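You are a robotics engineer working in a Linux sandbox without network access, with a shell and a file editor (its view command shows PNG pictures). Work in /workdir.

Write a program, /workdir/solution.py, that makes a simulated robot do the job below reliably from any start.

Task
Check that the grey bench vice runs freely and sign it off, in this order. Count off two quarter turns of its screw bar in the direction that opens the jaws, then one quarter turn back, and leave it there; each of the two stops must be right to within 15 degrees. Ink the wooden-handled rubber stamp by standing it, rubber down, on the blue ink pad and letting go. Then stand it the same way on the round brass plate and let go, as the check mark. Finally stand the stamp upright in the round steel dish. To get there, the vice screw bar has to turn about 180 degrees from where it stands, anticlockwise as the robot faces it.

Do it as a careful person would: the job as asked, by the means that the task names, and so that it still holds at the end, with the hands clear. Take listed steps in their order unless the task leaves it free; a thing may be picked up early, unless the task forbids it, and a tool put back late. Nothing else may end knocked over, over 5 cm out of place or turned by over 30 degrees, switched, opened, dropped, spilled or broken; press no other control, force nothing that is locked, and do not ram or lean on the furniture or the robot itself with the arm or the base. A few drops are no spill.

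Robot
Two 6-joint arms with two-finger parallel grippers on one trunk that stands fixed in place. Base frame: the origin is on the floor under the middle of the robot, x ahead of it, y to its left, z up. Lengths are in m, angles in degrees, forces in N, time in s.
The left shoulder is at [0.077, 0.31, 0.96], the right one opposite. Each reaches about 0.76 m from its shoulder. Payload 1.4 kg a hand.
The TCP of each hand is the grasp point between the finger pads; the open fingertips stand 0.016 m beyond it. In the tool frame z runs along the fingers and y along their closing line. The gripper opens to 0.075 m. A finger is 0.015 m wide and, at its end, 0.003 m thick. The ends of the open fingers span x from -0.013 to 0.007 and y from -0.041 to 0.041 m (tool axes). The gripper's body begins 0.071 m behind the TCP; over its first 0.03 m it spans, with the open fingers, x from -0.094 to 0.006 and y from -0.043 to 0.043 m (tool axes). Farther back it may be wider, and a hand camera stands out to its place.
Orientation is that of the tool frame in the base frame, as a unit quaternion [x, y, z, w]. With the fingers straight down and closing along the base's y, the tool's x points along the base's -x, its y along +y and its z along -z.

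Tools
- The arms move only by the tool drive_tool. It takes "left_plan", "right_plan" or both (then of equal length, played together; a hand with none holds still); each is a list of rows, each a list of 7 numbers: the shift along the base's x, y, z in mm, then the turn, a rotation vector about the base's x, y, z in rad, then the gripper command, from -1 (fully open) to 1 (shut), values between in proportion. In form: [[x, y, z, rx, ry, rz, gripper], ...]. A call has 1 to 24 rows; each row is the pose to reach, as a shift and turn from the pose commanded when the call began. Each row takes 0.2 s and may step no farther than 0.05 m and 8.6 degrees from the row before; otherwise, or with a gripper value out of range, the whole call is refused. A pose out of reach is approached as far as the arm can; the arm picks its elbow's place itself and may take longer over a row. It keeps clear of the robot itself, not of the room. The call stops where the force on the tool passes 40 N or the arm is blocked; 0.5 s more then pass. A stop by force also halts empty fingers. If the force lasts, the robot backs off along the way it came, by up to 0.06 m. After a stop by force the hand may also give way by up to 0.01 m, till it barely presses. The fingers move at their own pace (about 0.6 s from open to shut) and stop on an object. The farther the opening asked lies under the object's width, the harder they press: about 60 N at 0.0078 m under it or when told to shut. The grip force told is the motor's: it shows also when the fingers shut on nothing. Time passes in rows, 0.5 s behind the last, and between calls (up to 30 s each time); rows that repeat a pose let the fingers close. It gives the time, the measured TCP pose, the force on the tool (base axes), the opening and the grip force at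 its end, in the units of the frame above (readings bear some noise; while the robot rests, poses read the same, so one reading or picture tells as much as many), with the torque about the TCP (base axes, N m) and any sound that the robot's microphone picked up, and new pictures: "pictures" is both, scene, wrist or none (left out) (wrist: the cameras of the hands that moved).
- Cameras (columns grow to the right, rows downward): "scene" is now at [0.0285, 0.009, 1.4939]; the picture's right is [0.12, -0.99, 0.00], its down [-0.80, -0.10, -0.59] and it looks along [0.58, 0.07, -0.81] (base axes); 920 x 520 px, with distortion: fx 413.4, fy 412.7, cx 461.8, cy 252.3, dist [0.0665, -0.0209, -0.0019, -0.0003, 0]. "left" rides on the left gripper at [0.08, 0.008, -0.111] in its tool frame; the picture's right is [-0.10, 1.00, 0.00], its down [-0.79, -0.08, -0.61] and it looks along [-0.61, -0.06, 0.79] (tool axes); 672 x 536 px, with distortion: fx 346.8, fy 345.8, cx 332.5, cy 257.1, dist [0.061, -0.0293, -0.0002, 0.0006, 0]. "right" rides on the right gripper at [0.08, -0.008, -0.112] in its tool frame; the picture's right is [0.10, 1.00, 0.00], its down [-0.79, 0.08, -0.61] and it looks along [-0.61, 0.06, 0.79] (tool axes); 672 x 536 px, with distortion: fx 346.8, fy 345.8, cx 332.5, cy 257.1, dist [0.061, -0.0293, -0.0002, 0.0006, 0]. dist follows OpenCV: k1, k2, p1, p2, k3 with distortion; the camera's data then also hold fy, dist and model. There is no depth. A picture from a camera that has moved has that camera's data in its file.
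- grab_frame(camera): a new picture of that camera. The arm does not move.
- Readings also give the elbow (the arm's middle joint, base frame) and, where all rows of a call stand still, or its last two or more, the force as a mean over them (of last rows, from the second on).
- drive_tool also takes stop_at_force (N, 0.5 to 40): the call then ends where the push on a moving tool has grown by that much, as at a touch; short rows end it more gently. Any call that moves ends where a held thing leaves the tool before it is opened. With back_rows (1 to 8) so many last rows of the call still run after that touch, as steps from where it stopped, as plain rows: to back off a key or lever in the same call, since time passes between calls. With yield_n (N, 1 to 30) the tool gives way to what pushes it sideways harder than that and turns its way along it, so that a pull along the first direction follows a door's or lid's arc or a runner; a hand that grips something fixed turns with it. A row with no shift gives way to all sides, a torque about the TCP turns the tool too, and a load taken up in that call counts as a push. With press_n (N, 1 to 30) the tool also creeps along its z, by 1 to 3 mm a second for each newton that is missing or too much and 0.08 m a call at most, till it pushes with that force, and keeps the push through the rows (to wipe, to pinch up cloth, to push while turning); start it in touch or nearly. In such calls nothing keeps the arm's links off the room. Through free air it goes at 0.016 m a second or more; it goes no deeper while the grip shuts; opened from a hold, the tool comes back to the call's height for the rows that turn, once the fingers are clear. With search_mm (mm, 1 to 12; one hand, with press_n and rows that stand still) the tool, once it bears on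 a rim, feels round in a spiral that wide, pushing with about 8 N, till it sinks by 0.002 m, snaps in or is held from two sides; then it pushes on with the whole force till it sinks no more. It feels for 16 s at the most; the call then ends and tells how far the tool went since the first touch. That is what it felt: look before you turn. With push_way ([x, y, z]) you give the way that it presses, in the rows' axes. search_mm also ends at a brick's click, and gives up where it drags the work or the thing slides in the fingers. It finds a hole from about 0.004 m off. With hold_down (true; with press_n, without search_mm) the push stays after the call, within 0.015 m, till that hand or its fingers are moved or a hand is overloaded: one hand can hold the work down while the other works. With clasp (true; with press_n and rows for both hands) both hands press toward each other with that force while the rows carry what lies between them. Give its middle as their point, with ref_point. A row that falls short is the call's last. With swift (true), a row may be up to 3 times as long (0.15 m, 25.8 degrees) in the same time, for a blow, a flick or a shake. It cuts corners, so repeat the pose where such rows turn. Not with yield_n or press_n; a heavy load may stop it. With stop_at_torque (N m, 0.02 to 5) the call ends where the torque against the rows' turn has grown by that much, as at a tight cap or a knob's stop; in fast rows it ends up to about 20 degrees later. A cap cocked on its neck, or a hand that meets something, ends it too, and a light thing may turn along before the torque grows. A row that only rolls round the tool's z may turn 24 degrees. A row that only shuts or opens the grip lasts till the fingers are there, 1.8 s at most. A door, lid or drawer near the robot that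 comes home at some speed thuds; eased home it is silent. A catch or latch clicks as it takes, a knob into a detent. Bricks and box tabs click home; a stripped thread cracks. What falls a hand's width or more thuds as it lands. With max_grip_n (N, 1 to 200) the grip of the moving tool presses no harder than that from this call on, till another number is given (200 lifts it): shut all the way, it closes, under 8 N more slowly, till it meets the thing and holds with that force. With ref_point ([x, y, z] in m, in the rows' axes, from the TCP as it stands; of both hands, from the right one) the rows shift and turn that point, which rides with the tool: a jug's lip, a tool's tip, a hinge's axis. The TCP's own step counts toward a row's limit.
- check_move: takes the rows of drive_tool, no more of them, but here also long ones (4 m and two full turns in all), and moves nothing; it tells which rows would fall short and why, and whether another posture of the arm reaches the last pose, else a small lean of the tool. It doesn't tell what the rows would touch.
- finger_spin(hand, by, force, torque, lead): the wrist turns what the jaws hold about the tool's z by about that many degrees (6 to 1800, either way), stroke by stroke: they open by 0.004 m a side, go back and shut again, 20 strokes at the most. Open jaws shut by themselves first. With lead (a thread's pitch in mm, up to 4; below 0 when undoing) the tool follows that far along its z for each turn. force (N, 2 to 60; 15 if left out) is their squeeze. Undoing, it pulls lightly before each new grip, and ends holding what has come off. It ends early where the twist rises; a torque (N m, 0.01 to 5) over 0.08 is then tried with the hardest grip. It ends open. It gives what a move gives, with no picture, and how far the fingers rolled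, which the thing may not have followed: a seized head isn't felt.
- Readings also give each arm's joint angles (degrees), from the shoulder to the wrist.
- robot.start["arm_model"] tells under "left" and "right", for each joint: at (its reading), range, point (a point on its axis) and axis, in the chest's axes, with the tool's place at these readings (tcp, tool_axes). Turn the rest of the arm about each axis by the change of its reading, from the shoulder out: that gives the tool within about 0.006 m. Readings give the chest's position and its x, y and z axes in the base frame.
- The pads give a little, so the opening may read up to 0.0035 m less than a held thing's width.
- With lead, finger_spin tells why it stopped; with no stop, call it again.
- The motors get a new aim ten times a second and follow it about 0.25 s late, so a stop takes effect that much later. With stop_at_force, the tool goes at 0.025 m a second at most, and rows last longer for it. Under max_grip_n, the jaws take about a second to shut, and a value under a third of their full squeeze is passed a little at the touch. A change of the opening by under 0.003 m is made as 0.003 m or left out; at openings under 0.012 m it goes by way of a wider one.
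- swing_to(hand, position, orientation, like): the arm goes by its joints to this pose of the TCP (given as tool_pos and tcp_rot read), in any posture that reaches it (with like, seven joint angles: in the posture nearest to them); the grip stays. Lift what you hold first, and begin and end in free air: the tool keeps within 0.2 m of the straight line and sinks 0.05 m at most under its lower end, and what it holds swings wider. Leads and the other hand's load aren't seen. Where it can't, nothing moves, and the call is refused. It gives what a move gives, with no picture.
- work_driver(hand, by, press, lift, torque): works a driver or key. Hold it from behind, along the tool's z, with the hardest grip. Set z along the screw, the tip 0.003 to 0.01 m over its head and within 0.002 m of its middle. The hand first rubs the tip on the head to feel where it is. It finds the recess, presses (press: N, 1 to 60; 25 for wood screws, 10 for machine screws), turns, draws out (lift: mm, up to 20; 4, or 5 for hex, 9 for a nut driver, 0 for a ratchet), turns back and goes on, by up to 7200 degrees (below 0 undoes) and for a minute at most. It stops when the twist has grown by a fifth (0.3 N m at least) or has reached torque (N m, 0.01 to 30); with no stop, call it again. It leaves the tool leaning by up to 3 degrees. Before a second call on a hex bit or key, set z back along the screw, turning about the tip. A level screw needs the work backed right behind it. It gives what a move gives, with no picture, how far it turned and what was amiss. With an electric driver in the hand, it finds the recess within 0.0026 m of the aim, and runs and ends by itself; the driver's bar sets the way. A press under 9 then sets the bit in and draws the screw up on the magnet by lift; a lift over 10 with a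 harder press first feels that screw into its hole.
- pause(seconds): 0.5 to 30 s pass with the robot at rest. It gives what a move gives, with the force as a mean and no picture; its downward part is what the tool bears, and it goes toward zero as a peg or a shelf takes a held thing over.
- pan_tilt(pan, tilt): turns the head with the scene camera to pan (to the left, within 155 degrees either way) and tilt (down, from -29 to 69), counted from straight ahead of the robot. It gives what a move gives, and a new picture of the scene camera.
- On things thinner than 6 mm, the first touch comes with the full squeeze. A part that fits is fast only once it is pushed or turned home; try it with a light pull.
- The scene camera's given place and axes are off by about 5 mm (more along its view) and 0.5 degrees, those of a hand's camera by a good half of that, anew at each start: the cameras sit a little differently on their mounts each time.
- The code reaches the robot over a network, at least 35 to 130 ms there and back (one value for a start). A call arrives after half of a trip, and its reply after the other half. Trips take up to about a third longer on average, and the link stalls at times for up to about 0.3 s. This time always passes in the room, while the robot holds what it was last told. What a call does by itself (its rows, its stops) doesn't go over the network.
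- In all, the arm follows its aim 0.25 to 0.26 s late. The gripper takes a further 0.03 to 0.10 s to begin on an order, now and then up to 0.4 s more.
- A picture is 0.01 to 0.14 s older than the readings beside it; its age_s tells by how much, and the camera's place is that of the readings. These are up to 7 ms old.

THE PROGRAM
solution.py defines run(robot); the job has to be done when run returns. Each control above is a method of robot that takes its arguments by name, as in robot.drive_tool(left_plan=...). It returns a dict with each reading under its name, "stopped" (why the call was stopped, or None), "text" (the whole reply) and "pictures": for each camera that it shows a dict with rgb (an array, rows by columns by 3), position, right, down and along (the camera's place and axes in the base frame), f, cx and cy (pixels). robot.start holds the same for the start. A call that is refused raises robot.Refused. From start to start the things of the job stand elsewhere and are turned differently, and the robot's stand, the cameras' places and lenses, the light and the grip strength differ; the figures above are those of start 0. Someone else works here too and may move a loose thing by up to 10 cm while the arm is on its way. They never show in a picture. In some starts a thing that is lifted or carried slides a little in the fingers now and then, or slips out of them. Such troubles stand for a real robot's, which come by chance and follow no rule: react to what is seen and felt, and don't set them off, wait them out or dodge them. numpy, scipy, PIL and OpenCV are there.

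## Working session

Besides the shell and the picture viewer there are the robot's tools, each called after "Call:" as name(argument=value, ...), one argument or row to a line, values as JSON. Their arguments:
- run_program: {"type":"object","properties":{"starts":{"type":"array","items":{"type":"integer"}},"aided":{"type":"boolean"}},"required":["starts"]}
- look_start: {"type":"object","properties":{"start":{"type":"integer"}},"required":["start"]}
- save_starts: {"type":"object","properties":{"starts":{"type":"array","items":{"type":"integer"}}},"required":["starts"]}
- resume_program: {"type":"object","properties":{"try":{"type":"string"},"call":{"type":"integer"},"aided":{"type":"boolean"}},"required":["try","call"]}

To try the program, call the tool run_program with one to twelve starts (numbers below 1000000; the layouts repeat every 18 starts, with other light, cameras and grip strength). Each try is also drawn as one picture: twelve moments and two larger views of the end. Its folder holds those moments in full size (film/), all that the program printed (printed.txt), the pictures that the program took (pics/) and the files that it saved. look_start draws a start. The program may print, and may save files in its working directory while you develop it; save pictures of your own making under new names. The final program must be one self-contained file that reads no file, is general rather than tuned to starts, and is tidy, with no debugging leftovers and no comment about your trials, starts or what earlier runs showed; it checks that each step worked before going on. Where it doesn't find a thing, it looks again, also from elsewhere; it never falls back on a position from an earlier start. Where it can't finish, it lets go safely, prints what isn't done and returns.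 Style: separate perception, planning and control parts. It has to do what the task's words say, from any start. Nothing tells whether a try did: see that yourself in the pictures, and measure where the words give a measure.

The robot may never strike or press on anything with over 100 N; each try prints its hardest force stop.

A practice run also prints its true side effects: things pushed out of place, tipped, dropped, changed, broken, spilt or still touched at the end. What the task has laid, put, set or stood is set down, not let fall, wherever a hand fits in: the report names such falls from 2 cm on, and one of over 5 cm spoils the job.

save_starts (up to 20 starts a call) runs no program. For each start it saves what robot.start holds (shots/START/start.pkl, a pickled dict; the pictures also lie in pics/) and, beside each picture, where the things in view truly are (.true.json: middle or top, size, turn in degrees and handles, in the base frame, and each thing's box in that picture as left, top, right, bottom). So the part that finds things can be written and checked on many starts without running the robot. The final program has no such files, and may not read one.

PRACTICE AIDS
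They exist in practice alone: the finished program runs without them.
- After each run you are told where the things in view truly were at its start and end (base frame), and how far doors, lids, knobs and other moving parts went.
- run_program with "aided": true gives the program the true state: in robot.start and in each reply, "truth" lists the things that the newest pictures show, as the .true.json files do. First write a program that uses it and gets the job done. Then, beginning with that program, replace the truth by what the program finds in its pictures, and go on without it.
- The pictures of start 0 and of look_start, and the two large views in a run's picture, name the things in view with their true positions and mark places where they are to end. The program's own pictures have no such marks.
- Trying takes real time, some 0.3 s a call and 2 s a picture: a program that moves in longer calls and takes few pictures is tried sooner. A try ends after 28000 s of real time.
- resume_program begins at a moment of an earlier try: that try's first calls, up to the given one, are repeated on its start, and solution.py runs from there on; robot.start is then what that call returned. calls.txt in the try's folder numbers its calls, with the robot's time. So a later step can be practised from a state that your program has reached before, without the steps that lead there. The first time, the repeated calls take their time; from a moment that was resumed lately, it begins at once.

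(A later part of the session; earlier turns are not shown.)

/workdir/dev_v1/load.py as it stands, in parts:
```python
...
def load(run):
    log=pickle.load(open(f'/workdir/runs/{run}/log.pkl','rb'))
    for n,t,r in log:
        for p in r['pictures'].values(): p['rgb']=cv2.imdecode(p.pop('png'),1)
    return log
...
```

```bash
cd /workdir && cat dev/b_see.py
```

```text
# ======================================================================================
# Perception
# ======================================================================================

# Hue and its tolerance in degrees, and the saturation from which a pixel counts in full.
COLOURS = {"wood": (54.0, 11.0, 0.40), "brass": (82.0, 23.0, 0.36), "felt": (-120.0, 30.0, 0.36)}


class View:
    """One picture without its distortion and colour cast, and the edges in it.

    Places and directions in the picture are complex numbers: column + 1j * row.
    """

    def __init__(self, picture):
        self.lens = np.array([[picture["f"], 0, picture["cx"]], [0, picture["fy"], picture["cy"]], [0, 0, 1]])
        axes = Rotation.from_matrix(np.column_stack([picture["right"], picture["down"], picture["along"]]))
        self.camera = Pose(np.array(picture["position"], float), axes.as_matrix())
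        height, width = picture["rgb"].shape[:2]
        columns, rows = cv2.initUndistortRectifyMap(self.lens, np.array(picture["dist"], float), None,
                                                    self.lens, (width, height), cv2.CV_32FC1)
        self.valid = (np.abs(columns - width / 2) < width / 2 - 3) & (np.abs(rows - height / 2) < height / 2 - 3)
        self.valid[[0, -1]] = self.valid[:, [0, -1]] = False
        rgb = cv2.remap(picture["rgb"].astype(np.float32), columns, rows, cv2.INTER_LINEAR, None, cv2.BORDER_REPLICATE)
        rgb = cv2.GaussianBlur(rgb, (0, 0), 0.7)
        self.grey, logs = rgb.mean(-1), np.log(rgb + 10)
        tint = (logs[..., 0] - logs[..., 1]) + 1j * (logs[..., 1] - logs[..., 2])
        self.tint = tint - self.colour_cast(tint)
        self.cues = {"light": 2 * np.log(self.grey + 25)}
        for name, (hue, tolerance, full) in COLOURS.items():
            off = wrap(np.degrees(np.angle(self.tint)) - hue) / tolerance
            self.cues[name] = np.clip(np.abs(self.tint) / full * 1.5 - 0.5, 0, 1) * np.clip(1.5 - 1.5 * off ** 2, 0, 1)
        self.fields = {}

    def colour_cast(self, tint):
        """The tint of the grey bench top."""
        spots = self.project(grid(np.arange(0.42, 0.9, 0.004), np.arange(-0.6, 0.4, 0.004), [BENCH_Z]))
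        spots = spots[self.read(self.valid, spots)]
        tints, weights = self.read(tint, spots), np.clip(self.read(self.grey, spots) - 20, 0, 80)
        cast = 0j
        for width in (0.2, 0.12, 0.08, 0.06):
            near = weights * np.exp(-np.abs((tints - cast) / width) ** 2)
            cast = np.sum(near * tints) / (np.sum(near) + 1e-6)
        return cast

    def project(self, points):
        seen = (points - self.camera.p) @ (self.camera.R @ self.lens.T)
        return (seen[..., 0] + 1j * seen[..., 1]) / np.maximum(seen[..., 2], 0.01)

    def scale(self, place):
        """Pixels to the metre at a place."""
        return self.lens[0, 0] / max((place - self.camera.p) @ self.camera.R[:, 2], 0.05)

    @staticmethod
    def read(image, spots):
        return image[np.clip(spots.imag + 0.5, 0, image.shape[0] - 1).astype(np.int32),
                     np.clip(spots.real + 0.5, 0, image.shape[1] - 1).astype(np.int32)]

    def hide(self, parts):
        """Disregard what these convex bodies cover."""
        covered = np.zeros(self.valid.shape, np.uint8)
        for part in parts:
            spots = self.project(part)
            cv2.fillConvexPoly(covered, cv2.convexHull(np.column_stack([spots.real, spots.imag]).astype(np.int32)), 1)
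        self.valid &= covered == 0
        self.fields = {}

    def edges(self, cue, blur, spots, normals):
        """How clearly an edge with these outward normals lies at these spots, from -1 to 1.

        A named cue has to fall outward; the cue None takes any edge or line of brightness.
        """
        blur = max(round(2 * blur) / 2, 0.5)
        if (cue, blur) not in self.fields:
            def smooth(image):
                return cv2.GaussianBlur(image.astype(np.float32), (0, 0), blur)

            down, right = np.gradient(smooth(self.cues[cue]) if cue else self.cues["light"])
            slope = -(right + 1j * down)
            if cue:
                slope *= 2.5 * np.hypot(blur, 1)
                field = slope / np.hypot(np.abs(slope), 0.5)
            else:
                twice = slope ** 2
                field = (smooth(twice.real) + 1j * smooth(twice.imag)) / (smooth(np.abs(twice)) + 0.02 / blur)
            self.fields[cue, blur] = field * self.valid
        return (self.read(self.fields[cue, blur], spots) * np.conj(normals if cue else normals ** 2)).real


def grid(xs, ys, zs):
    return np.stack(np.meshgrid(xs, ys, zs, indexing="ij"), -1).reshape(-1, 3)


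def box(x, y, z):
    return grid(x, y, z).astype(float)


def lathe(profile, axis=2, sides=24):
    """Points of a round body; the profile lists pairs of place along the axis and radius."""
    angles = np.arange(sides) * 2 * np.pi / sides
    rings = [np.column_stack([radius * np.cos(angles), radius * np.sin(angles), np.full(sides, at)])
             for at, radius in profile]
    return np.roll(np.concatenate(rings), axis + 1, axis=1)


@dataclass
class Shape:
    """Convex parts, given by their points, whose joint silhouette stands out by a cue.

    Only the stretches of the silhouette between the two heights count.
    """
    cue: str
    parts: list
    heights: tuple = (-np.inf, np.inf)

    def outline(self, view, pose, step):
        """Points of the silhouette, step pixels apart, in the thing's frame; and their normals."""
        rims = []
        for part in self.parts:
            spots = view.project(pose.carry(part))
            order = cv2.convexHull(np.column_stack([spots.real, spots.imag]).astype(np.float32), returnPoints=False)[:, 0]
            sides = np.roll(spots[order], -1) - spots[order]
            rims.append((part[order], spots[order], np.abs(sides), -1j * sides / (np.abs(sides) + 1e-9)))
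        points, normals = [], []
        for index, (corners, _, lengths, outward) in enumerate(rims):
            ends = np.cumsum(lengths)
            at = np.arange(step / 2, ends[-1], step)
            side = np.searchsorted(ends, at)
            share = ((ends[side] - at) / lengths[side])[:, None]
            along = share * corners[side] + (1 - share) * np.roll(corners, -1, 0)[side]
            spots = view.project(pose.carry(along))
            free = (along[:, 2] > self.heights[0]) & (along[:, 2] < self.heights[1])
            for _, others, _, faces in rims[:index] + rims[index + 1:]:
                free &= ((spots[:, None] + outward[side, None] - others) * np.conj(faces)).real.max(1) > 0
            points.append(along[free])
            normals.append(outward[side][free])
        return np.concatenate(points), np.concatenate(normals)


@dataclass
class Match:
    pose: Pose
    score: float


def search(view, shapes, poses, shifts, step, keep=1):
    """The best matches among the given poses, each tried at all of the shifts."""
    matches = []
    for pose in poses:
        blur, scores, total = 0.6 * step * view.scale(pose.p), 0.0, 0
        for shape in shapes:
            points, normals = shape.outline(view, pose, 2 * blur)
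            spots = view.project(pose.carry(points) + shifts[:, None])
            scores, total = scores + view.edges(shape.cue, blur, spots, normals).sum(1), total + len(points)
        matches.append(Match(pose.shifted(shifts[np.argmax(scores)]), scores.max() / total))
    return sorted(matches, key=lambda match: -match.score)[:keep]


def refine(view, shapes, pose, expected, spread, reach):
    """Draw the outlines onto the edges near them.

    The pose is held to the expected one by its spread: x, y, z and the turns about them.
    """
    spread = np.array([*spread[:3], *np.radians(spread[3:])])
    scale, ticks = view.scale(pose.p), np.linspace(-1, 1, 15)
    for width in np.geomspace(max(reach * scale, 4.0), max(0.0015 * scale, 2.5), 12):
        stiffness = np.diag(spread ** -2.0)
        pull = stiffness @ np.r_[expected.p - pose.p, turn_of(expected.R @ pose.R.T)]
        clear = []
        for shape in shapes:
            points, normals = shape.outline(view, pose, max(0.0015 * scale, 1.5))
            places = pose.carry(points)
            spots = view.project(places)
            found = view.edges(shape.cue, width / 5, spots[:, None] + width * ticks * normals[:, None], normals[:, None])
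            votes = np.maximum(found, 0) ** 8 * np.exp(-2 * ticks ** 2) + 1e-12
            offsets = width * (votes @ ticks) / votes.sum(1)
            trust = votes.max(1) ** 0.25 / (1 + (2.5 * offsets / width) ** 2) / (10 * width)
            nudges = [np.broadcast_to(axis, places.shape) for axis in np.eye(3)] + \
                     [np.cross(axis, places - pose.p) for axis in np.eye(3)]
            slopes = np.array([((view.project(places + 1e-4 * nudge) - spots) * np.conj(normals)).real / 1e-4
                               for nudge in nudges])
            stiffness += (slopes * trust) @ slopes.T
            pull += (slopes * trust) @ offsets
            clear.append(found[:, 3:-3].max(1)[view.read(view.valid, spots)])
        change = np.linalg.solve(stiffness, pull)
        pose = Pose(pose.p + change[:3], turn(change[3:]) @ pose.R)
    clear = np.concatenate(clear)
    return Match(pose, float(np.maximum(clear, 0).sum() / max(len(clear), 50)))


def rounded_block(half_length, half_width, bottom, top, edge):
    return np.concatenate([box([-half_length + a, half_length - a], [-half_width + b, half_width - b], [bottom + c, top - c])
                           for a, b, c in ((0, edge, edge), (edge, 0, edge), (edge, edge, 0))])


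STAMP_PARTS = [
    rounded_block(0.0302, 0.0147, 0.004, 0.0174, 0.002), lathe([(0.0174, 0.0084), (0.0358, 0.0067)]),
    lathe([(0.0358, 0.0067), (0.0538, 0.0136), (0.0595, 0.0153), (0.0690, 0.0137), (0.0741, 0.0067), (0.0764, 0.001)])]
STAMP = [Shape("wood", STAMP_PARTS), Shape("light", STAMP_PARTS, (-1, 0.0065)),
         Shape(None, [box([-0.0295, 0.0295], [-0.014, 0.014], [0.0167]), *STAMP_PARTS[1:]])]
STAMP_HULL = [box([-0.035, 0.035], [-0.020, 0.020], [-0.004, 0.023]), lathe([(0.02, 0.012), (0.06, 0.02), (0.082, 0.016)])]
PAD = [Shape("felt", [box([-0.0492, 0.0492], [-0.0305, 0.0305], [0])])]
PLATE = [Shape("brass", [lathe([(0, 0.0495), (-0.006, 0.0495)], sides=48)])]
DISH = [Shape(None, [lathe([(0.027, DISH_RADIUS)], sides=48)]), Shape("light", [lathe([(0, 0.0617)], sides=48)])]
VICE_PARTS = [
    np.concatenate([box([0.018], [-0.0365, 0.0365], [-0.02, 0.0335]), box([0.0395, 0.07], [-0.0365, 0.0365], [-0.02, 0.078])]),
    box([0.0625, 0.1005], [-0.0735, 0.0735], [0.0535, 0.078]),
    box([0.09, 0.111], [-0.04, 0.04], [-0.02, 0.078]), box([0.09, 0.1805], [-0.036, 0.036], [-0.02, 0.033]),
    np.concatenate([box([0.086, 0.182], [-0.083, 0.083], [-0.046, -0.031]), box([0.074, 0.194], [-0.071, 0.071], [-0.046, -0.031])])]
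HUB = lathe([(-0.013, 0.0135), (0.018, 0.0135)], 0)
ROD = lathe([(0.016, 0.004), (0.071, 0.004)], 1, 12)
BALL = lathe([(0.071, 0.003), (0.0745, 0.0056), (0.078, 0.0056), (0.083, 0.001)], 1, 12)
VICE = [Shape(None, VICE_PARTS, (-0.015, 1)), Shape(None, VICE_PARTS, (-1, -0.025)),
        Shape(None, [box([0.0395], [-0.0365, 0.0365], [0.0779, 0.078])]), Shape(None, [HUB])]
BENCH_EDGE = [Shape(None, [box([0.0695, 0.07], [-0.26, -0.09], [BENCH_Z - HUB_Z])])]


def finger_parts(gap):
    """The two fingers in the tool frame, with a little to spare."""
    finger = np.concatenate([box([-0.014, 0.008], [-0.001, 0.006], [0.018]), box([-0.06, 0.008], [-0.001, 0.044], [-0.065])])
    return [(finger + [0, gap / 2, 0]) * [1, side, 1] for side in (1, -1)]


def bar_shape(angle):
    """The screw bar in the vice's frame, turned anticlockwise from level."""
    spun = Pose(np.zeros(3), about([-1, 0, 0], angle))
    return [Shape(None, [spun.carry(part * [1, end, 1]) for part in (ROD, BALL) for end in (1, -1)])]


# The surfaces that the stamp is stood on: looks, height, and the turns that tell apart.
SURFACES = {"pad": (PAD, PAD_Z, np.arange(0.0, 180.0, 12.0)),
            "plate": (PLATE, PLATE_Z, [0.0]), "dish": (DISH, DISH_FLOOR_Z, [0.0])}

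# How far a thing may be from its expected pose: along x, y and z, and turned about them.
RESTING = (0.02, 0.02, 0.0005, 0.3, 0.3, 30.0)
LOOSELY = (0.012, 0.012, 0.012, 6.0, 6.0, 6.0)
ROUGHLY = (0.010, 0.010, 0.008, 3.0, 3.0, 6.0)
CLOSELY = (0.004, 0.004, 0.004, 3.0, 3.0, 4.0)


def find_on_bench(view, shapes, poses, area, step):
    """The best match anywhere in an area for a thing that rests in one of these poses."""
    places = grid(*(np.arange(*limits, step) for limits in area), [0])
    if shapes[0].cue in COLOURS:
        heart = poses[0].p + poses[0].R[2] @ np.concatenate(shapes[0].parts).mean(0) * UP
        coloured = cv2.blur(view.cues[shapes[0].cue], (int(0.05 * view.scale(heart + places.mean(0))),) * 2)
        places = places[view.read(coloured, view.project(places + heart)) > 0.1]
    tiles = np.floor(places[:, 0] / 0.18) + 100 * np.floor(places[:, 1] / 0.18)
    matches = []
    for tile in np.unique(tiles):
        middle = places[tiles == tile].mean(0)
        matches += search(view, shapes, [pose.shifted(middle) for pose in poses], places[tiles == tile] - middle, step, 2)
    matches = sorted(matches, key=lambda match: -match.score)[:4]
    return max((refine(view, shapes, match.pose, match.pose, RESTING, step) for match in matches),
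               key=lambda match: match.score, default=Match(poses[0], 0.0))


def find_near(view, shapes, expected, spread, turns):
    """The best match near an expected pose, as the camera sees it."""
    step, reach, ray = 0.003, 3.5 * spread[0], unit(expected.p - view.camera.p)
    across = np.arange(-reach, reach + step / 2, step)
    sideways = unit(np.cross(ray, UP))
    shifts = grid(across, across, [0]) @ np.array([sideways, np.cross(ray, sideways), ray])
    poses = [Pose(expected.p + depth * spread[0] * ray, turn(np.radians(vector)) @ expected.R)
             for vector in turns for depth in (-2, -1, 0, 1, 2)]
    matches = [refine(view, shapes, match.pose, expected, spread, 0.005)
               for match in search(view, shapes, poses, shifts, step, keep=5)]
    return max(matches, key=lambda match: match.score - 0.01 * np.sum(((match.pose.p - expected.p) / spread[:3]) ** 2))


def locate(view, shapes, expected, spread, least):
    """The pose of a thing in a close view; None unless it shows clearly where it is expected."""
    axes = np.diag(spread[3:])[np.array(spread[3:]) > 3]
    turns = 1.5 * np.concatenate([np.zeros((1, 3)), axes, -axes])
    match = find_near(view, shapes, expected, spread, turns)
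    if np.linalg.norm(match.pose.p - expected.p) > 1.5 * spread[0]:
        match = find_near(view, shapes, Pose(match.pose.p, expected.R), spread, turns)
    near = np.linalg.norm(match.pose.p - expected.p) < 4 * spread[0]
    return match.pose if near and match.score > least else None


def bar_angle(view, vice, expected, within):
    """The bar's angle near an expected one, and by how much it stands out from all others."""
    angles = expected + np.arange(-within, within + 0.5, 1.0)
    scores = np.array([search(view, bar_shape(angle), [vice], np.zeros((1, 3)), 0.0025)[0].score for angle in angles])
    scores = np.maximum(scores - np.median(scores), 1e-6)
    off = np.abs(wrap(angles - angles[np.argmax(scores)], 180))
    return float(np.average(angles[off < 8], weights=scores[off < 8] ** 2)), scores.max() - scores[off > 14].max()


def locate_bar(view, vice, expected):
    """The vice's pose and the bar's angle in a close view; None if they don't show clearly."""
    for _ in range(3):
        match = max((find_near(view, VICE + BENCH_EDGE + bar_shape(expected + off), vice, LOOSELY, grid([-4, 0, 4], [0], [0]))
                     for off in (-6, -2, 2, 6)), key=lambda match: match.score)
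        angle, lead = bar_angle(view, match.pose, expected, 45)
        if abs(angle - expected) < 7:
            return (match.pose, angle) if match.score > 0.38 and lead > 0.1 else None
        expected = angle
    return None


def survey_vice(view):
    """The vice and its bar's angle by name, if the head camera sees them."""
    poses, found = [standing(0, 0, HUB_Z, yaw) for yaw in (-8.0, 0.0, 8.0)], []
    for shapes in (VICE, VICE + bar_shape(0.0)):
        pose = find_on_bench(view, shapes, poses, WORK_AREA, 0.008).pose
        angle = bar_angle(view, pose, 80.0, 89)[0]
        found.append((refine(view, VICE + bar_shape(angle), pose, pose, RESTING, 0.004), angle))
    match, angle = max(found, key=lambda pair: pair[0].score)
    return {"vice": match.pose, "bar": bar_angle(view, match.pose, angle, 30)[0]} if match.score > 0.54 else {}


def survey_bench(view, known):
    """The loose things that the head camera sees, by name, and the room between them."""
    corner = known.vice.p[:2] + BENCH_CORNER
    area, found = ((corner[0], WORK_AREA[0][1]), (WORK_AREA[1][0], corner[1])), {}
    for name, (shapes, height, yaws) in SURFACES.items():
        match = find_on_bench(view, shapes, [standing(0, 0, height, yaw) for yaw in yaws], area, 0.005)
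        if match.score > 0.55:
            found[name] = match.pose
    surfaces = [found.get(name, getattr(known, name)) for name in SURFACES]
    surfaces = [surface for surface in surfaces if surface is not None]
    poses = [standing(0, 0, PLATE_Z, yaw) for yaw in np.arange(0.0, 180.0, 15.0)]
    match = find_on_bench(view, STAMP[:1], poses, area, 0.004)
    stamp = rest_on(view, match.pose, surfaces)
    if surfaces and match.score > (0.6 if stamp.p[2] < BENCH_Z + 0.001 else 0.45):
        view.hide([stamp.carry(part) for part in STAMP_HULL])
        found["stamp"] = stamp
        found["bare"], found["clutter"] = map_bench(view, area, surfaces + [known.vice.shifted([0.11, 0, 0])])
    return found


def rest_on(view, stamp, surfaces):
    """Slide a stamp along the line of sight onto the surface that it stands on, or the bench."""
    ray = (stamp.p - view.camera.p) / (stamp.p[2] - view.camera.p[2])
    for surface in surfaces:
        rested = stamp.shifted((surface.p[2] - stamp.p[2]) * ray)
        if np.linalg.norm(rested.p - surface.p) < 0.05:
            return rested
    return stamp.shifted((BENCH_Z - stamp.p[2]) * ray)


def map_bench(view, area, things):
    """Spots of the bench that have room for the stamp, and the clutter apart from known things."""
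    step = 0.002
    xs, ys = (np.arange(*limits, step) for limits in area)
    places = grid(xs, ys, [BENCH_Z]).reshape(len(xs), len(ys), 3)
    edged = np.hypot(*np.gradient(cv2.GaussianBlur(view.cues["light"], (0, 0), 1.0))) > 0.13
    plain = ~view.read(edged & view.valid, view.project(places))
    plain[[0, -1]] = plain[:, [0, -1]] = False
    apart = np.min([np.linalg.norm((places - thing.p)[..., :2], axis=-1) for thing in things], 0)
    patches = cv2.connectedComponents(plain.astype(np.uint8), connectivity=4)[1]
    bench = plain & np.isin(patches, patches[apart < 0.07])
    room = step * cv2.distanceTransform(bench.astype(np.uint8), cv2.DIST_L2, 5)
    bare = (room > STAMP_RADIUS + 0.015) & (apart < 0.2)
    clutter = ~bench & (apart > 0.13) & (places[..., 0] > xs[0] + 0.04)
    return places[::10, ::10][bare[::10, ::10]], cKDTree(places[::3, ::3][clutter[::3, ::3]][:, :2])
```

```bash
cd /workdir && cat dev/rec.py dev/calls.py dev/look.py dev/env.py dev/data.py dev/t29.py dev/t23.py build.sh; ls runs; ls runs/* | head -60
```

```text
import pickle, sys, time
np.set_printoptions(precision=1, suppress=True, linewidth=170)
TRACE = []; EXTRA = True
def note(*a): TRACE.append(' '.join(str(x) for x in a))
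def stack():
    f, names = sys._getframe(2), []
    while f:
        if f.f_code.co_name not in ('follow', 'call', 'run', 'real_run', '<lambda>', '<module>', 'wrapped') and f.f_globals is globals(): names.append(f.f_code.co_name)
        f = f.f_back
    return '.'.join(names[::-1][-3:])
class Recorder:
    def __init__(s, robot): s._r = robot; s.start = robot.start; s.Refused = robot.Refused; s.log = [('start', 'start', robot.start)]
    def __getattr__(s, n):
        f = getattr(s._r, n)
        def call(**k):
            tag = stack()
            if EXTRA and (tag.endswith('lead') or k.get('max_grip_n') == 20): k['pictures'] = 'wrist'
            rep = f(**k); s.log.append((n, tag, rep))
            if rep['stopped']: note('  STOP', len(s.log) - 1, tag, rep['stopped'][:110])
            for l in rep['text'].split('\n'):
                if 'reach' in l or 'sound' in l or 'heard' in l: note('  NOTE', len(s.log) - 1, tag, l[:150])
            if rep.get('pictures'):
                T = {t['name']: t for t in (rep.get('truth') or [])}; b = T.get('vice screw bar'); t = T.get('rubber stamp')
                note(f"#{len(s.log) - 1} t{rep.get('time_s')} {tag}", f"TRUE bar {b['now']}" if b and 'vice' in tag + 'vice' * ('turn' in tag or 'approach' in tag) else f"TRUE {t['centre']} yaw {t['yaw']} tilt {t['tilt']} z {t['foot_top_z'][0]}" if t else '')
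            return rep
        return call
    def save(s):
        out = []
        for n, t, r in s.log:
            r = dict(r); r['pictures'] = {c: {**{k: v for k, v in p.items() if k != 'rgb'}, 'png': cv2.imencode('.png', p['rgb'])[1]} for c, p in (r.get('pictures') or {}).items()}
            out.append((n, t, r))
        pickle.dump(out, open('log.pkl', 'wb')); open('trace.txt', 'w').write('\n'.join(TRACE) + '\n')
        pickle.dump(CALLS, open('finds.pkl', 'wb'))
CALLS = []
def kind(shapes): return {id(STAMP[0]): 'stamp', id(PAD[0]): 'pad', id(PLATE[0]): 'plate', id(DISH[0]): 'dish', id(VICE[0]): 'vice'}.get(id(shapes[0]), '?')
def spy(name, report, owner=None):
    real = getattr(owner, name) if owner else globals()[name]
    def wrapped(*a, **k):
        out = real(*a, **k); report(out, *a, **k); return out
    setattr(owner, name, wrapped) if owner else globals().__setitem__(name, wrapped)
def _near(m, view, shapes, e, spread, *a):
    CALLS.append((len(REC.log) - 1, kind(shapes), e.p, e.R, m.pose.p, m.pose.R, m.score, spread))
    if kind(shapes) != 'vice': TRACE[-1] += f" | {kind(shapes)} {m.score:.2f} d{(1000 * (m.pose.p - e.p)).round().astype(int).tolist()} r{np.degrees(turn_of(m.pose.R @ e.R.T)).round().astype(int).tolist()}".replace(', ', ',')
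def add(s): TRACE[-1] += ' | ' + s
spy('find_near', _near)
spy('find_on_bench', lambda m, v, s, *a: add(f"{kind(s)} {m.score:.2f} {m.pose.p[0]:.3f},{m.pose.p[1]:.3f}" + (f" y{m.pose.yaw:.0f}" if kind(s) in ('pad', 'stamp') else '')))
spy('bar_angle', lambda o, v, p, e, w: add(f"angle {e:.0f}>{o[0]:.1f} lead {o[1]:.2f}"))
spy('plan_transfer', lambda T, *a: note(f"  plan {T.hand} tilt {np.degrees(np.arccos(-T.axes[2, 2])):.0f} head {np.degrees(np.arctan2(T.axes[1, 2], T.axes[0, 2])):.0f} to {T.goal.p[0]:.3f},{T.goal.p[1]:.3f} yaw {T.goal.yaw:.0f} final {T.final}"))
spy('sight', lambda o, c: add(f"felt{(1000 * (c.felt.p - c.vice.p)).round().astype(int)}"), Crank)
def _lead(o, c, slopes):
    b = c.felt.inverse().carry(c.arm.pose.carry(BALL_IN_HAND)); add(f"lead {slopes[-1]:.0f}:{c.angle:.0f} r{1000 * np.hypot(b[1], b[2]):.0f} x{1000 * b[0]:.0f} g{1000 * c.arm.gap:.1f}")
spy('lead', _lead, Crank)
spy('set_fingers', lambda o, a, opening, **k: opening == 0 and add(f"gap {1000 * a.gap:.1f}"), Arm)
real_run = run
def run(robot):
    global REC
    REC = Recorder(robot)
    try: real_run(REC)
    finally: REC.save()
import sys; sys.path.insert(0,'/workdir/dev')
import pickle,numpy as np
np.set_printoptions(precision=4,suppress=True,linewidth=170)
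log=pickle.load(open(f'/workdir/runs/{sys.argv[1]}/log.pkl','rb')); h=sys.argv[2]
for i in range(int(sys.argv[3]),int(sys.argv[4])+1):
    n,t,r=log[i]; s=next((q for q in (r.get('truth') or []) if q['name']=='rubber stamp'),None)
    print(i,r.get('time_s'),t[-28:],r[h+'_tool_pos'],'aim',r.get('aim'),'F',r[h+'_contact_force'],'g',r[h+'_finger_gap'],r[h+'_joint angles'] if len(sys.argv)>5 else '',[l[-120:] for l in r['text'].split('\n') if 'reach' in l or 'stopped' in l])
# usage: look.py run:index[:zoomed] ...   draws the fits logged for these calls
exec(open('/workdir/dev/env.py').read())
SH=dict(stamp=STAMP[:1],pad=PAD,plate=PLATE,dish=DISH,vice=VICE); ims=[]; cache={}
args=[a for a in sys.argv[1:] if ':' in a]; scale=float(next((a for a in sys.argv[1:] if ':' not in a),0.62))
for a in args:
    run,idx=a.split(':')
    if run not in cache: cache[run]=(load(run),pickle.load(open(f'/workdir/runs/{run}/finds.pkl','rb')))
    log,F=cache[run]
    for i in map(int,idx.split(',')):
        for c,p in log[i][2]['pictures'].items():
            v=View(p); last={}
            for f in F:
                if f[0]==i: last[f[1]]=(SH.get(f[1],STAMP[:1]),Pose(f[4],f[5]),(0,255,0))
            ims.append((f'{run} #{i}',draw(v,p,last.values())))
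sheet(ims,min(len(ims),3 if scale<.7 else 2),scale)
import sys,time; sys.path.insert(0,'/workdir/dev')
for f in('a_head','b_see','c_plan'): exec(open(f'/workdir/dev/{f}.py').read())
from data import *
from show import *
np.set_printoptions(precision=4,suppress=True,linewidth=170)
def truths(T):
    g=lambda n,k='centre':next((t for t in T if t['name']==n and k in t),None); o={}
    t=g('vice screw bar')
    if t: o['vice']=Pose(np.array(t['handles'][0])); o['angle']=t['now']
    t=g('rubber stamp')
    if t:
        up=unit(np.array(t['handles'][0])-t['centre']) if t['tilt']>8 else UP
        o['stamp']=standing(*(np.array(t['centre'])-0.039*up),t['yaw']); o['tilt']=t['tilt']
    t=g('ink pad','top')
    if t: o['pad']=standing(*t['top'],t['yaw'])
    t=g('brass blanking plate')
    if t: o['plate']=standing(*t['centre'][:2],PLATE_Z)
    t=g('steel parts dish')
    if t: o['dish']=standing(*t['centre'][:2],DISH_FLOOR_Z)
    return o
import sys,pickle,json,glob,os; sys.path.insert(0,'/workdir/dev')
from load import *
def items(runs=None):
    """(name, tag, camera, picture, truth, last readings)"""
    for run in runs or sorted(os.path.basename(os.path.dirname(p)) for p in glob.glob('/workdir/runs/*/log.pkl') if '/00[234]' not in p and os.path.basename(os.path.dirname(p))>='005'):
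        last=None
        for i,(n,t,r) in enumerate(load(run)):
            if 'left_tool_pos' in r: last=r
            for c,p in r['pictures'].items():
                yield f'{run}#{i}',t,c,p,r.get('truth'),last
def shots(starts):
    for s in starts:
        r=pickle.load(open(f'/workdir/shots/{s}/start.pkl','rb'))
        j=json.load(open(glob.glob(f'/workdir/shots/{s}/pics/*scene*.true.json')[0]))
        yield f'shot{s}','start','scene',r['pictures']['scene'],(j if isinstance(j,list) else j.get('things',j)),r
exec(open('dev/env.py').read())
for name,tag,c,p,T,r in shots(range(18)):
    if int(name[4:])%2!=int(sys.argv[1]): continue
    tr=truths(T); M={h:Kinematics(r,h) for h in('left','right')}; v=View(p)
    L=Layout(**{k:tr[k] for k in('vice','stamp','pad','plate','dish')})
    corner=L.vice.p[:2]+BENCH_CORNER; area=((corner[0],WORK_AREA[0][1]),(WORK_AREA[1][0],corner[1])); v.hide([L.stamp.carry(q) for q in STAMP_HULL])
    L.bare,L.clutter=map_bench(v,area,[L.pad,L.plate,L.dish,L.vice.shifted([.11,0,0])]); out=f'{name:7s}'
    for n in('pad','plate','dish'):
        for k in range(4):
            t0=time.time(); X=plan_transfer(M,L,getattr(L,n),n=='pad'); m=M[X.hand]; h=carry_height(L,L.stamp.p,X.goal.p)
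            a=knob_grasp(L.stamp.p*[1,1,0]+(h+KNOB_Z)*UP,X.axes); b=knob_grasp(X.goal.p*[1,1,0]+(h+KNOB_Z)*UP,about(UP,X.goal.yaw-L.stamp.yaw)@X.axes)
            way=[a.toward(b,s/12) for s in range(13)]; g=knob_grasp(L.stamp.p+KNOB_Z*UP,X.axes); e=knob_grasp(X.goal.p+KNOB_Z*UP,b.R)
            sw=m.sweep(park_pose(m),overhead(g))+m.sweep(overhead(e),park_pose(m))
            hd=lambda R:np.degrees(np.arctan2(R[1,2],R[0,2]))
            out+=f" | {X.hand[0]}{'' if X.final else '*%.2f'%np.linalg.norm(X.goal.p-L.stamp.p)} t{np.degrees(np.arccos(-X.axes[2,2])):.0f} h{hd(a.R):.0f}>{hd(b.R):.0f} z{1000*h:.0f} r{min(m.room(q) for q in way):.0f} c{1000*min(clearance(q,L) for q in way+[g,e]+sw):.0f}"+(f" {time.time()-t0:.0f}s" if time.time()-t0>1 else '')
            L.stamp=X.goal
            if X.final: break
    print(out,flush=True)
exec(open('dev/env.py').read())
for name,tag,c,p,T,r in shots(range(18)):
    tr=truths(T); M={h:Kinematics(r,h) for h in('left','right')}; V=tr['vice']
    hand,f=plan_crank(M,V); m=M[hand]
    room=min(min(m.room(bar_grasp(V,s,f)),m.room(bar_grasp(V,s,f).backed(.04))) for s in np.linspace(*SLOPES,30))
    lo=[bar_lookout(m,V,s) for s in(0,90,180)]
    def line(a,b): return min(m.room(a.toward(b,k/10)) for k in range(11))
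    sw=m.sweep(park_pose(m),overhead(lo[0])); L=Layout(vice=V)
    print(name,V.p[:2],hand,'tilt %.0f head %.0f room %.0f'%(np.degrees(np.arccos(-f[2])),np.degrees(np.arctan2(f[1],f[0])),room),'look',[int(m.room(q)) for q in lo],'lines',[int(line(q,bar_grasp(V,s,f).backed(.04))) for q,s in zip(lo,(0,90,180))],'over',[int(line(q,overhead(q))) for q in lo],'sweep z %.3f clear %.3f'%(min(q.p[2] for q in sw),min(clearance(q,L) for q in sw)), 'lookclear %.3f'%min(clearance(q,L) for q in lo))
#!/bin/sh
# build.sh [dev]
cd /workdir && cat dev/a_head.py dev/b_see.py dev/c_plan.py dev/d_arm.py dev/e_job.py > solution.py
[ "$1" = dev ] && cat dev/rec.py >> solution.py
python3 -c "import runpy; runpy.run_path('solution.py')" && wc -l solution.py
002_start0
003_start0
004_start9
005_start0
005_start5
006_start12
006_start17
006_start2
006_start4
006_start7
006_start8
007_start0
008_start2
008_start8
009_start14
009_start17
009_start2
009_start5
runs/002_start0:
calls.txt
film
film.png
log.pkl
pics
printed.txt
solution.py

runs/003_start0:
calls.txt
film
film.png
log.pkl
pics
printed.txt
solution.py

runs/004_start9:
calls.txt
film
film.png
log.pkl
pics
printed.txt
solution.py

runs/005_start0:
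calls.txt
film
film.png
log.pkl
pics
printed.txt
solution.py

runs/005_start5:
calls.txt
film
film.png
log.pkl
pics
printed.txt
solution.py

runs/006_start12:
calls.txt
film
film.png
log.pkl
pics
printed.txt
solution.py

runs/006_start17:
calls.txt
film
film.png
log.pkl
pics
```

```bash
cd /workdir && cat runs/009_start14/trace.txt | cut -c1-230 | head -70; cat runs/009_start14/printed.txt
```

```text
#5 t8.7 work_vice.survey TRUE bar 0.0 | vice 0.60 0.370,0.262 | angle 80>1.9 lead 0.25 | vice 0.66 0.370,0.259 | angle 80>0.8 lead 0.26 | angle 2>1.2 lead 0.26
#8 t18.2 approach.sight.look TRUE bar 0.0 | angle 1>1.6 lead 0.37 | felt[-4  2  2]
#12 t32.9 turn_to.stroke.set_fingers TRUE bar 0.0 | gap 12.0
  STOP 13 turn_to.stroke.lead stopped in row 10 (left hand): the held thing left the tool; the commanded pose is now the measured one
#13 t36.0 turn_to.stroke.lead TRUE bar 30.0
#17 t42.1 turn_to.sight.look TRUE bar 30.0 | angle 45>28.1 lead 0.08 | angle 28>28.9 lead 0.30 | felt[1 2 1]
#21 t60.9 turn_to.stroke.set_fingers TRUE bar 29.9 | gap 12.2
#22 t65.5 turn_to.stroke.lead TRUE bar 104.5 | lead 108:104 r74 x-2 g12.2
#23 t69.9 turn_to.stroke.lead TRUE bar 181.2 | lead 181:182 r73 x-3 g12.2
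#27 t77.8 turn_to.sight.look TRUE bar 181.2 | angle 182>180.9 lead 0.48 | felt[ 3 -2 -3]
#31 t91.9 turn_to.stroke.set_fingers TRUE bar 181.0 | gap 12.2
#32 t97.0 turn_to.stroke.lead TRUE bar 96.0 | lead 91:96 r75 x-0 g12.4
#33 t97.9 turn_to.stroke.lead TRUE bar 90.9 | lead 86:91 r75 x-0 g12.4
#37 t102.4 turn_to.sight.look TRUE bar 90.7 | angle 91>90.1 lead 0.33 | felt[-2  2  1]
#41 t111.8 stand_stamp.survey TRUE [0.662, -0.05, 0.889] yaw -50.0 tilt 0 z 0.85 | pad 0.93 0.635,0.075 y48 | plate 0.82 0.493,-0.077 | dish 0.77 0.565,-0.238 | stamp 0.87 0.649,-0.049 y133
  plan right tilt 55 head 15 to 0.495,0.040 yaw -157 final False
#44 t120.5 pick_up.seen.look TRUE [0.662, -0.05, 0.889] yaw -50.0 tilt 0 z 0.85 | stamp 0.71 d[9,1,16] r[1,-1,-2] | stamp 0.71 d[0,0,0] r[1,-2,-2]
#47 t125.0 pick_up.seen.look TRUE [0.662, -0.05, 0.889] yaw -50.0 tilt 0 z 0.85 | stamp 0.67 d[1,1,-4] r[0,0,-1] | gap 28.1
#59 t142.0 set_down.sight.look TRUE [0.495, 0.024, 0.921] yaw 21.0 tilt 3 z 0.88 | stamp 0.64 d[4,-1,0] r[0,0,-1]
#62 t145.5 set_down.sight.look TRUE [0.492, 0.025, 0.89] yaw 21.0 tilt 3 z 0.85 | stamp 0.68 d[0,0,0] r[0,0,0]
  NOTE 65 set_down.touch_down.set_fingers right hand out of reach, approached as far as the arm can: row 1 (row 1: the arm can't take that pose from this posture; short by 0.0 m and 5.0 degree
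#70 t160.8 stand_stamp.survey TRUE [0.499, 0.036, 0.889] yaw 23.0 tilt 0 z 0.85 | pad 0.93 0.634,0.075 y48 | plate 0.82 0.493,-0.077 | dish 0.77 0.565,-0.238 | stamp 0.87 0.486,0.036 y22
  plan left tilt 50 head -40 to 0.634,0.075 yaw 47 final True
#73 t167.6 pick_up.seen.look TRUE [0.499, 0.036, 0.889] yaw 23.0 tilt 0 z 0.85 | stamp 0.65 d[1,4,0] r[0,1,1]
#76 t171.3 pick_up.seen.look TRUE [0.499, 0.036, 0.889] yaw 23.0 tilt 0 z 0.85 | stamp 0.59 d[2,-2,1] r[0,1,0] | gap 29.2
#84 t181.2 set_down.sight.look TRUE [0.634, 0.07, 0.929] yaw 45.0 tilt 1 z 0.889 | stamp 0.63 d[0,0,0] r[-1,0,0] | pad 0.82 d[4,4,1] r[-1,1,2]
#90 t187.0 set_down.sight.look TRUE [0.642, 0.078, 0.916] yaw 46.0 tilt 0 z 0.877 | stamp 0.59 d[0,0,0] r[0,1,0] | pad 0.85 d[1,0,1] r[0,0,0]
#98 t200.6 stand_stamp.survey TRUE [0.646, 0.076, 0.903] yaw 46.0 tilt 0 z 0.864 | pad 0.65 0.633,0.075 y49 | plate 0.83 0.493,-0.077 | dish 0.77 0.565,-0.238 | stamp 0.84 0.645,0.077 y39
#99 t202.9 stand_stamp.survey TRUE [0.646, 0.076, 0.903] yaw 46.0 tilt 0 z 0.864 | pad 0.65 0.633,0.075 y48 | plate 0.83 0.493,-0.077 | dish 0.77 0.565,-0.238 | stamp 0.84 0.645,0.077 y39
  plan left tilt 50 head -15 to 0.493,-0.077 yaw 24 final True
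#102 t211.1 pick_up.seen.look TRUE [0.646, 0.076, 0.903] yaw 46.0 tilt 0 z 0.864 | stamp 0.55 d[-2,5,1] r[0,1,5]
#105 t215.0 pick_up.seen.look TRUE [0.646, 0.076, 0.903] yaw 46.0 tilt 0 z 0.864 | stamp 0.55 d[3,-1,0] r[0,1,2] | gap 29.7
#113 t226.0 set_down.sight.look TRUE [0.497, -0.084, 0.927] yaw 25.0 tilt 2 z 0.888 | stamp 0.46 d[2,-1,0] r[1,0,0] | plate 0.83 d[2,3,3] r[-1,1,0]
#117 t230.7 set_down.sight.look TRUE [0.498, -0.081, 0.911] yaw 25.0 tilt 1 z 0.872 | stamp 0.46 d[1,-1,0] r[0,0,0] | plate 0.80 d[3,1,0] r[0,1,0]
#125 t244.7 stand_stamp.survey TRUE [0.5, -0.08, 0.898] yaw 25.0 tilt 0 z 0.859 | pad 0.92 0.635,0.075 y48 | plate 0.75 0.493,-0.077 | dish 0.77 0.565,-0.238 | stamp 0.90 0.495,-0.079 y23
#126 t246.5 stand_stamp.survey TRUE [0.5, -0.08, 0.898] yaw 25.0 tilt 0 z 0.859 | pad 0.92 0.634,0.075 y48 | plate 0.75 0.493,-0.077 | dish 0.78 0.565,-0.238 | stamp 0.89 0.495,-0.079 y22
  plan right tilt 30 head 20 to 0.565,-0.238 yaw 17 final True
#129 t253.8 pick_up.seen.look TRUE [0.5, -0.08, 0.898] yaw 25.0 tilt 0 z 0.859 | stamp 0.63 d[10,3,10] r[1,-1,2]
#131 t257.0 pick_up.seen.look TRUE [0.5, -0.08, 0.898] yaw 25.0 tilt 0 z 0.859 | stamp 0.62 d[1,1,-3] r[0,-1,0] | gap 29.2
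#135 t263.6 set_down.sight.look TRUE [0.546, -0.242, 0.924] yaw 13.0 tilt 2 z 0.885 | stamp 0.38 d[3,-7,1] r[1,1,-2] | stamp 0.41 d[0,-1,0] r[0,0,-4] | dish 0.15 d[3,-27,20] r[-3,-2,0] | dish 0.40 d[-6,-33,6] r[2,2,0]
#138 t269.7 set_down.sight.look TRUE [0.49, -0.088, 0.924] yaw 23.0 tilt 0 z 0.885 | stamp 0.45 d[0,0,0] r[0,0,-1]
#144 t276.6 set_down.sight.look TRUE [0.493, -0.087, 0.899] yaw 23.0 tilt 0 z 0.86 | stamp 0.44 d[0,0,0] r[0,0,0]
#149 t287.3 stand_stamp.survey TRUE [0.494, -0.087, 0.898] yaw 23.0 tilt 0 z 0.859 | pad 0.93 0.635,0.075 y48 | plate 0.75 0.493,-0.077 | dish 0.79 0.590,-0.319 | stamp 0.90 0.488,-0.086 y21
  plan right tilt 35 head 20 to 0.590,-0.319 yaw 6 final True
#152 t294.5 pick_up.seen.look TRUE [0.494, -0.087, 0.898] yaw 23.0 tilt 0 z 0.859 | stamp 0.64 d[9,2,11] r[1,-1,1]
#154 t297.5 pick_up.seen.look TRUE [0.494, -0.087, 0.898] yaw 23.0 tilt 0 z 0.859 | stamp 0.60 d[2,1,-3] r[0,0,0] | gap 29.2
#158 t305.0 set_down.sight.look TRUE [0.57, -0.317, 0.923] yaw 6.0 tilt 3 z 0.883 | stamp 0.44 d[2,-5,1] r[0,1,0] | dish 0.23 d[2,-25,24] r[-4,0,0] | dish 0.43 d[-6,-25,4] r[4,-1,0]
#161 t311.3 set_down.sight.look TRUE [0.483, -0.097, 0.922] yaw 21.0 tilt 0 z 0.883 | stamp 0.47 d[-1,-1,-1] r[0,-1,0]
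#167 t318.1 set_down.sight.look TRUE [0.487, -0.094, 0.899] yaw 21.0 tilt 2 z 0.859 | stamp 0.44 d[0,0,0] r[0,0,0]
#172 t328.2 stand_stamp.survey TRUE [0.487, -0.095, 0.898] yaw 23.0 tilt 0 z 0.859 | pad 0.92 0.634,0.075 y48 | plate 0.70 0.493,-0.077 | dish 0.78 0.615,-0.396 | stamp 0.87 0.482,-0.094 y21
  plan right tilt 40 head 15 to 0.615,-0.396 yaw -4 final True
#175 t335.1 pick_up.seen.look TRUE [0.487, -0.095, 0.898] yaw 23.0 tilt 0 z 0.859 | stamp 0.65 d[7,2,12] r[1,-1,1]
#177 t338.2 pick_up.seen.look TRUE [0.487, -0.095, 0.898] yaw 23.0 tilt 0 z 0.859 | stamp 0.61 d[2,1,-3] r[0,0,0] | gap 29.4
#181 t346.5 set_down.sight.look TRUE [0.6, -0.39, 0.923] yaw -8.0 tilt 3 z 0.883 | stamp 0.44 d[-1,-5,0] r[1,0,-3] | dish 0.34 d[2,-17,27] r[-2,3,0] | dish 0.44 d[-12,-22,1] r[2,-1,0]
#184 t353.8 set_down.sight.look TRUE [0.476, -0.107, 0.916] yaw 19.0 tilt 1 z 0.876 | stamp 0.46 d[1,-1,0] r[-1,-1,-2]
#190 t360.2 set_down.sight.look TRUE [0.479, -0.103, 0.898] yaw 19.0 tilt 1 z 0.859 | stamp 0.45 d[1,0,1] r[-1,2,-1]
#195 t370.2 stand_stamp.survey TRUE [0.479, -0.103, 0.898] yaw 19.0 tilt 0 z 0.859 | pad 0.92 0.634,0.075 y48 | plate 0.68 0.493,-0.076 | dish 0.77 0.643,-0.479 | stamp 0.89 0.475,-0.102 y19
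  plan right tilt 50 head 15 to 0.643,-0.479 yaw -11 final True
#198 t377.8 pick_up.seen.look TRUE [0.479, -0.103, 0.898] yaw 19.0 tilt 0 z 0.859 | stamp 0.62 d[6,2,13] r[1,0,0]
#200 t380.7 pick_up.seen.look TRUE [0.479, -0.103, 0.898] yaw 19.0 tilt 0 z 0.859 | stamp 0.53 d[1,0,-2] r[-1,1,0] | gap 29.2
#204 t389.6 set_down.sight.look TRUE [0.632, -0.47, 0.917] yaw -12.0 tilt 3 z 0.876 | stamp 0.56 d[0,-5,-2] r[1,2,-1] | dish 0.36 d[-2,22,8] r[1,0,0] | dish 0.42 d[-8,23,2] r[1,1,0]
#207 t396.9 set_down.sight.look TRUE [0.472, -0.115, 0.912] yaw 16.0 tilt 2 z 0.872 | stamp 0.54 d[0,-1,-1] r[-2,1,-1]
#213 t403.2 set_down.sight.look TRUE [0.472, -0.11, 0.898] yaw 16.0 tilt 1 z 0.859 | stamp 0.55 d[0,0,0] r[-1,1,0]
#218 t412.8 stand_stamp.survey TRUE [0.472, -0.11, 0.898] yaw 16.0 tilt 0 z 0.859 | pad 0.93 0.634,0.075 y48 | plate 0.67 0.493,-0.076 | dish 0.77 0.667,-0.561 | stamp 0.88 0.467,-0.110 y16
  plan right tilt 60 head 15 to 0.667,-0.561 yaw -19 final True
#221 t422.0 pick_up.seen.look TRUE [0.472, -0.11, 0.898] yaw 16.0 tilt 0 z 0.859 | stamp 0.58 d[7,3,14] r[0,2,-1] | stamp 0.59 d[2,1,1] r[0,1,-1]
#223 t425.4 pick_up.seen.look TRUE [0.472, -0.11, 0.898] yaw 16.0 tilt 0 z 0.859 | stamp 0.54 d[1,0,-4] r[0,0,0] | gap 29.2
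#228 t435.8 set_down.sight.look TRUE [0.652, -0.549, 0.917] yaw -18.0 tilt 3 z 0.877 | stamp 0.54 d[-3,-5,0] r[0,-3,-1] | dish 0.32 d[8,9,3] r[0,-2,0]
#232 t444.7 set_down.sight.look TRUE [0.462, -0.119, 0.912] yaw 14.0 tilt 1 z 0.873 | stamp 0.51 d[1,-1,0] r[0,-1,0]
#239 t452.5 set_down.sight.look TRUE [0.466, -0.115, 0.898] yaw 14.0 tilt 3 z 0.858 | stamp 0.54 d[1,0,0] r[0,0,0]
Taking the screw bar anew: stopped in row 10 (left hand): the held thing left the tool; the commanded pose is now the measured one.
Looking again: a pose is out of the right hand's reach.
Looking again: the place for the stamp isn't where it was.
Looking again: the place for the stamp isn't where it was.
Looking again: the place for the stamp isn't where it was.
Looking again: the place for the stamp isn't where it was.
Looking again: the place for the stamp isn't where it was.
Stopped: the stamp can't be found. Not done: standing the stamp in the dish.
```

```bash
cd /workdir && head -c 3000 runs/009_start14/calls.txt; python3 - <<'E'
import pickle
log=pickle.load(open('/workdir/runs/009_start14/log.pkl','rb'))
print(log[40][2]['text'])
print(log[0][2].keys())
print(log[0][2]['arm_model']['left'])
E
```

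```text
1 1.2 s drive_tool
2 3.6 s drive_tool
3 4.8 s drive_tool
4 7.5 s drive_tool
5 8.7 s pan_tilt
6 16.1 s drive_tool
7 17.4 s drive_tool
8 18.2 s drive_tool
9 27.2 s drive_tool
10 29.4 s drive_tool
11 30.1 s drive_tool
12 32.9 s drive_tool
13 36.0 s drive_tool
14 37.9 s drive_tool
15 39.0 s drive_tool
16 41.4 s drive_tool
17 42.1 s drive_tool
18 55.0 s drive_tool
19 57.2 s drive_tool
20 57.9 s drive_tool
21 60.9 s drive_tool
22 65.5 s drive_tool
23 69.9 s drive_tool
24 71.9 s drive_tool
25 73.0 s drive_tool
26 77.1 s drive_tool
27 77.8 s drive_tool
28 85.9 s drive_tool
29 88.1 s drive_tool
30 88.8 s drive_tool
31 91.9 s drive_tool
32 97.0 s drive_tool
33 97.9 s drive_tool
34 99.5 s drive_tool
35 100.7 s drive_tool
36 101.6 s drive_tool
37 102.4 s drive_tool
38 106.2 s drive_tool
39 107.2 s drive_tool
40 110.8 s drive_tool
41 111.8 s pan_tilt
42 118.5 s drive_tool
43 119.7 s drive_tool
44 120.5 s drive_tool
45 123.5 s drive_tool
46 124.2 s drive_tool
47 125.0 s drive_tool
48 126.7 s drive_tool
49 127.5 s drive_tool
50 128.2 s drive_tool
51 129.0 s drive_tool
52 130.8 s drive_tool
53 131.7 s drive_tool
54 133.0 s drive_tool
55 134.3 s drive_tool
56 135.5 s drive_tool
57 136.7 s drive_tool
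58 141.2 s drive_tool
59 142.0 s drive_tool
60 144.0 s drive_tool
61 144.7 s drive_tool
62 145.5 s drive_tool
63 147.4 s drive_tool
64 148.6 s drive_tool
65 150.1 s drive_tool
66 151.2 s drive_tool
67 152.6 s drive_tool
68 158.0 s drive_tool
69 159.7 s drive_tool
70 160.8 s pan_tilt
71 165.7 s drive_tool
72 166.8 s drive_tool
73 167.6 s drive_tool
74 169.8 s drive_tool
75 170.5 s drive_tool
76 171.3 s drive_tool
77 172.8 s drive_tool
78 173.6 s drive_tool
79 174.3 s drive_tool
80 176.1 s drive_tool
81 177.3 s drive_tool
82 178.2 s drive_tool
83 180.4 s drive_tool
84 181.2 s drive_tool
85 183.1 s drive_tool
86 183.9 s drive_tool
87 184.6 s drive_tool
88 185.4 s drive_tool
89 186.2 s drive_tool
90 187.0 s drive_tool
91 188.8 s drive_tool
92 189.6 s drive_tool
93 190.3 s drive_tool
94 192.1 s drive_tool
95 193.2 s drive_tool
96 194.6 s drive_tool
97 199.6 s drive_tool
98 200.6 s pan_tilt
99 202.9 s pan_tilt
100 209.2 s drive_tool
101 210.3 s drive_tool
102 211.1 s drive_tool
103 213.5 s drive_tool
104 214.3 s drive_tool
105 215.0 s drive_tool
106 216.7 s drive_tool
107 218.4 s drive_tool
108 219.4 s drive_tool
109 220.4 s drive_tool
110 221.3 s drive_tool
111 224.3 s drive_tool
112 225.3 s drive_tool
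113 226.0 s drive_tool
114 228.5 s drive_tool
115 229.2 s drive_tool
116 230.0 s drive_tool
117 230.7 s drive_tool
118 232.7 s drive_tool
119 233.7 s drive_tool
120 234.4 s drive_tool
121 236.0 s drive_tool
122 237.2 s drive_tool
123 238.6 s drive_tool
124 243.6 s drive_tool
125 244.7 s pan_tilt
126 246.5 s pan_tilt
127 251.9 s drive_tool
128 253.1 s drive_tool
129 253.8 s drive_tool
130 256.2 s drive_tool
131 257.0 s drive_tool
132 259.5 s drive_tool
133 260.4 s drive_tool
134 262.8 s drive_tool
135 263.6 s drive_tool
136 266.6 s drive_tool
137 268.9 s drive_tool
138 269.7 time_s: 110.8
left_tool_pos: [0.252, 0.5297, 1.0587]
left_tcp_rot: [-0.411, 0.873, 0.113, 0.236]
left_contact_force: [-1.7, -4.0, -5.4]
left_moment: [0.08, -0.05, 0.08]
left_finger_gap: 0.075
left_grip_force: 0.1
left_joint angles: [-49.9, -10.2, 0.0, 98.2, 61.7, 90.5, 0.4]
left_elbow: [0.0432, 0.2791, 1.2199]
right_tool_pos: [0.2513, -0.5315, 1.0593]
right_tcp_rot: [0.408, 0.877, -0.108, 0.229]
right_contact_force: [0.5, -0.2, 0.3]
right_moment: [-0.03, 0.04, 0.0]
right_finger_gap: 0.075
right_grip_force: 0.1
right_joint angles: [-50.4, -9.1, 0.0, 96.8, 62.9, 89.9, -0.5]
right_elbow: [0.0461, -0.283, 1.2209]
left joints allow a turn about the tool's z of: [120.0, -120.0]
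chest position: [-0.0, 0.0001, 0.9601]
chest axes: [[1.0, 0.0, 0.0], [0.0, 1.0, 0.0], [0.0, 0.0, 1.0]]
head pan, tilt: [0.1, 56.0]
dict_keys(['stopped', 'text', 'time_s', 'left_tool_pos', 'left_tcp_rot', 'left_contact_force', 'left_moment', 'left_finger_gap', 'left_grip_force', 'left_joint angles', 'left_elbow', 'right_tool_pos', 'right_tcp_rot', 'right_contact_force', 'right_moment', 'right_finger_gap', 'right_grip_force', 'right_joint angles', 'right_elbow', 'chest position', 'chest axes', 'head pan, tilt', 'truth', 'pictures', 'arm_model'])
{'at': [-35.42, 27.69, 0.0, 91.39, 60.74, 90.5, -35.28], 'range': [[-148.0, 173.0], [-88.0, 118.0], [0.0, 0.0], [2.0, 175.0], [-88.0, 88.0], [2.0, 178.0], [-118.0, 118.0]], 'point': [[0.06, 0.3, -0.0409], [0.0763, 0.3116, 0.0], [0.0763, 0.3116, 0.0], [0.1763, 0.3827, 0.2338], [0.3745, 0.5237, 0.1671], [0.4069, 0.5467, 0.0933], [0.3746, 0.5241, 0.0578]], 'axis': [[0.0, 0.0, -1.0], [-0.5796, 0.8149, 0.0], [0.0, 0.0, 0.0], [-0.5796, 0.8149, 0.0], [-0.5796, 0.8149, 0.0], [0.8149, 0.5796, 0.0032], [0.0024, -0.009, 1.0]], 'slides': [False, False, False, False, False, False, False], 'tcp': [0.3303, 0.5252, -0.073], 'tool_axes': [[-1.0, -0.0025, 0.0024], [-0.0025, 1.0, 0.009], [-0.0024, 0.009, -1.0]]}
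```

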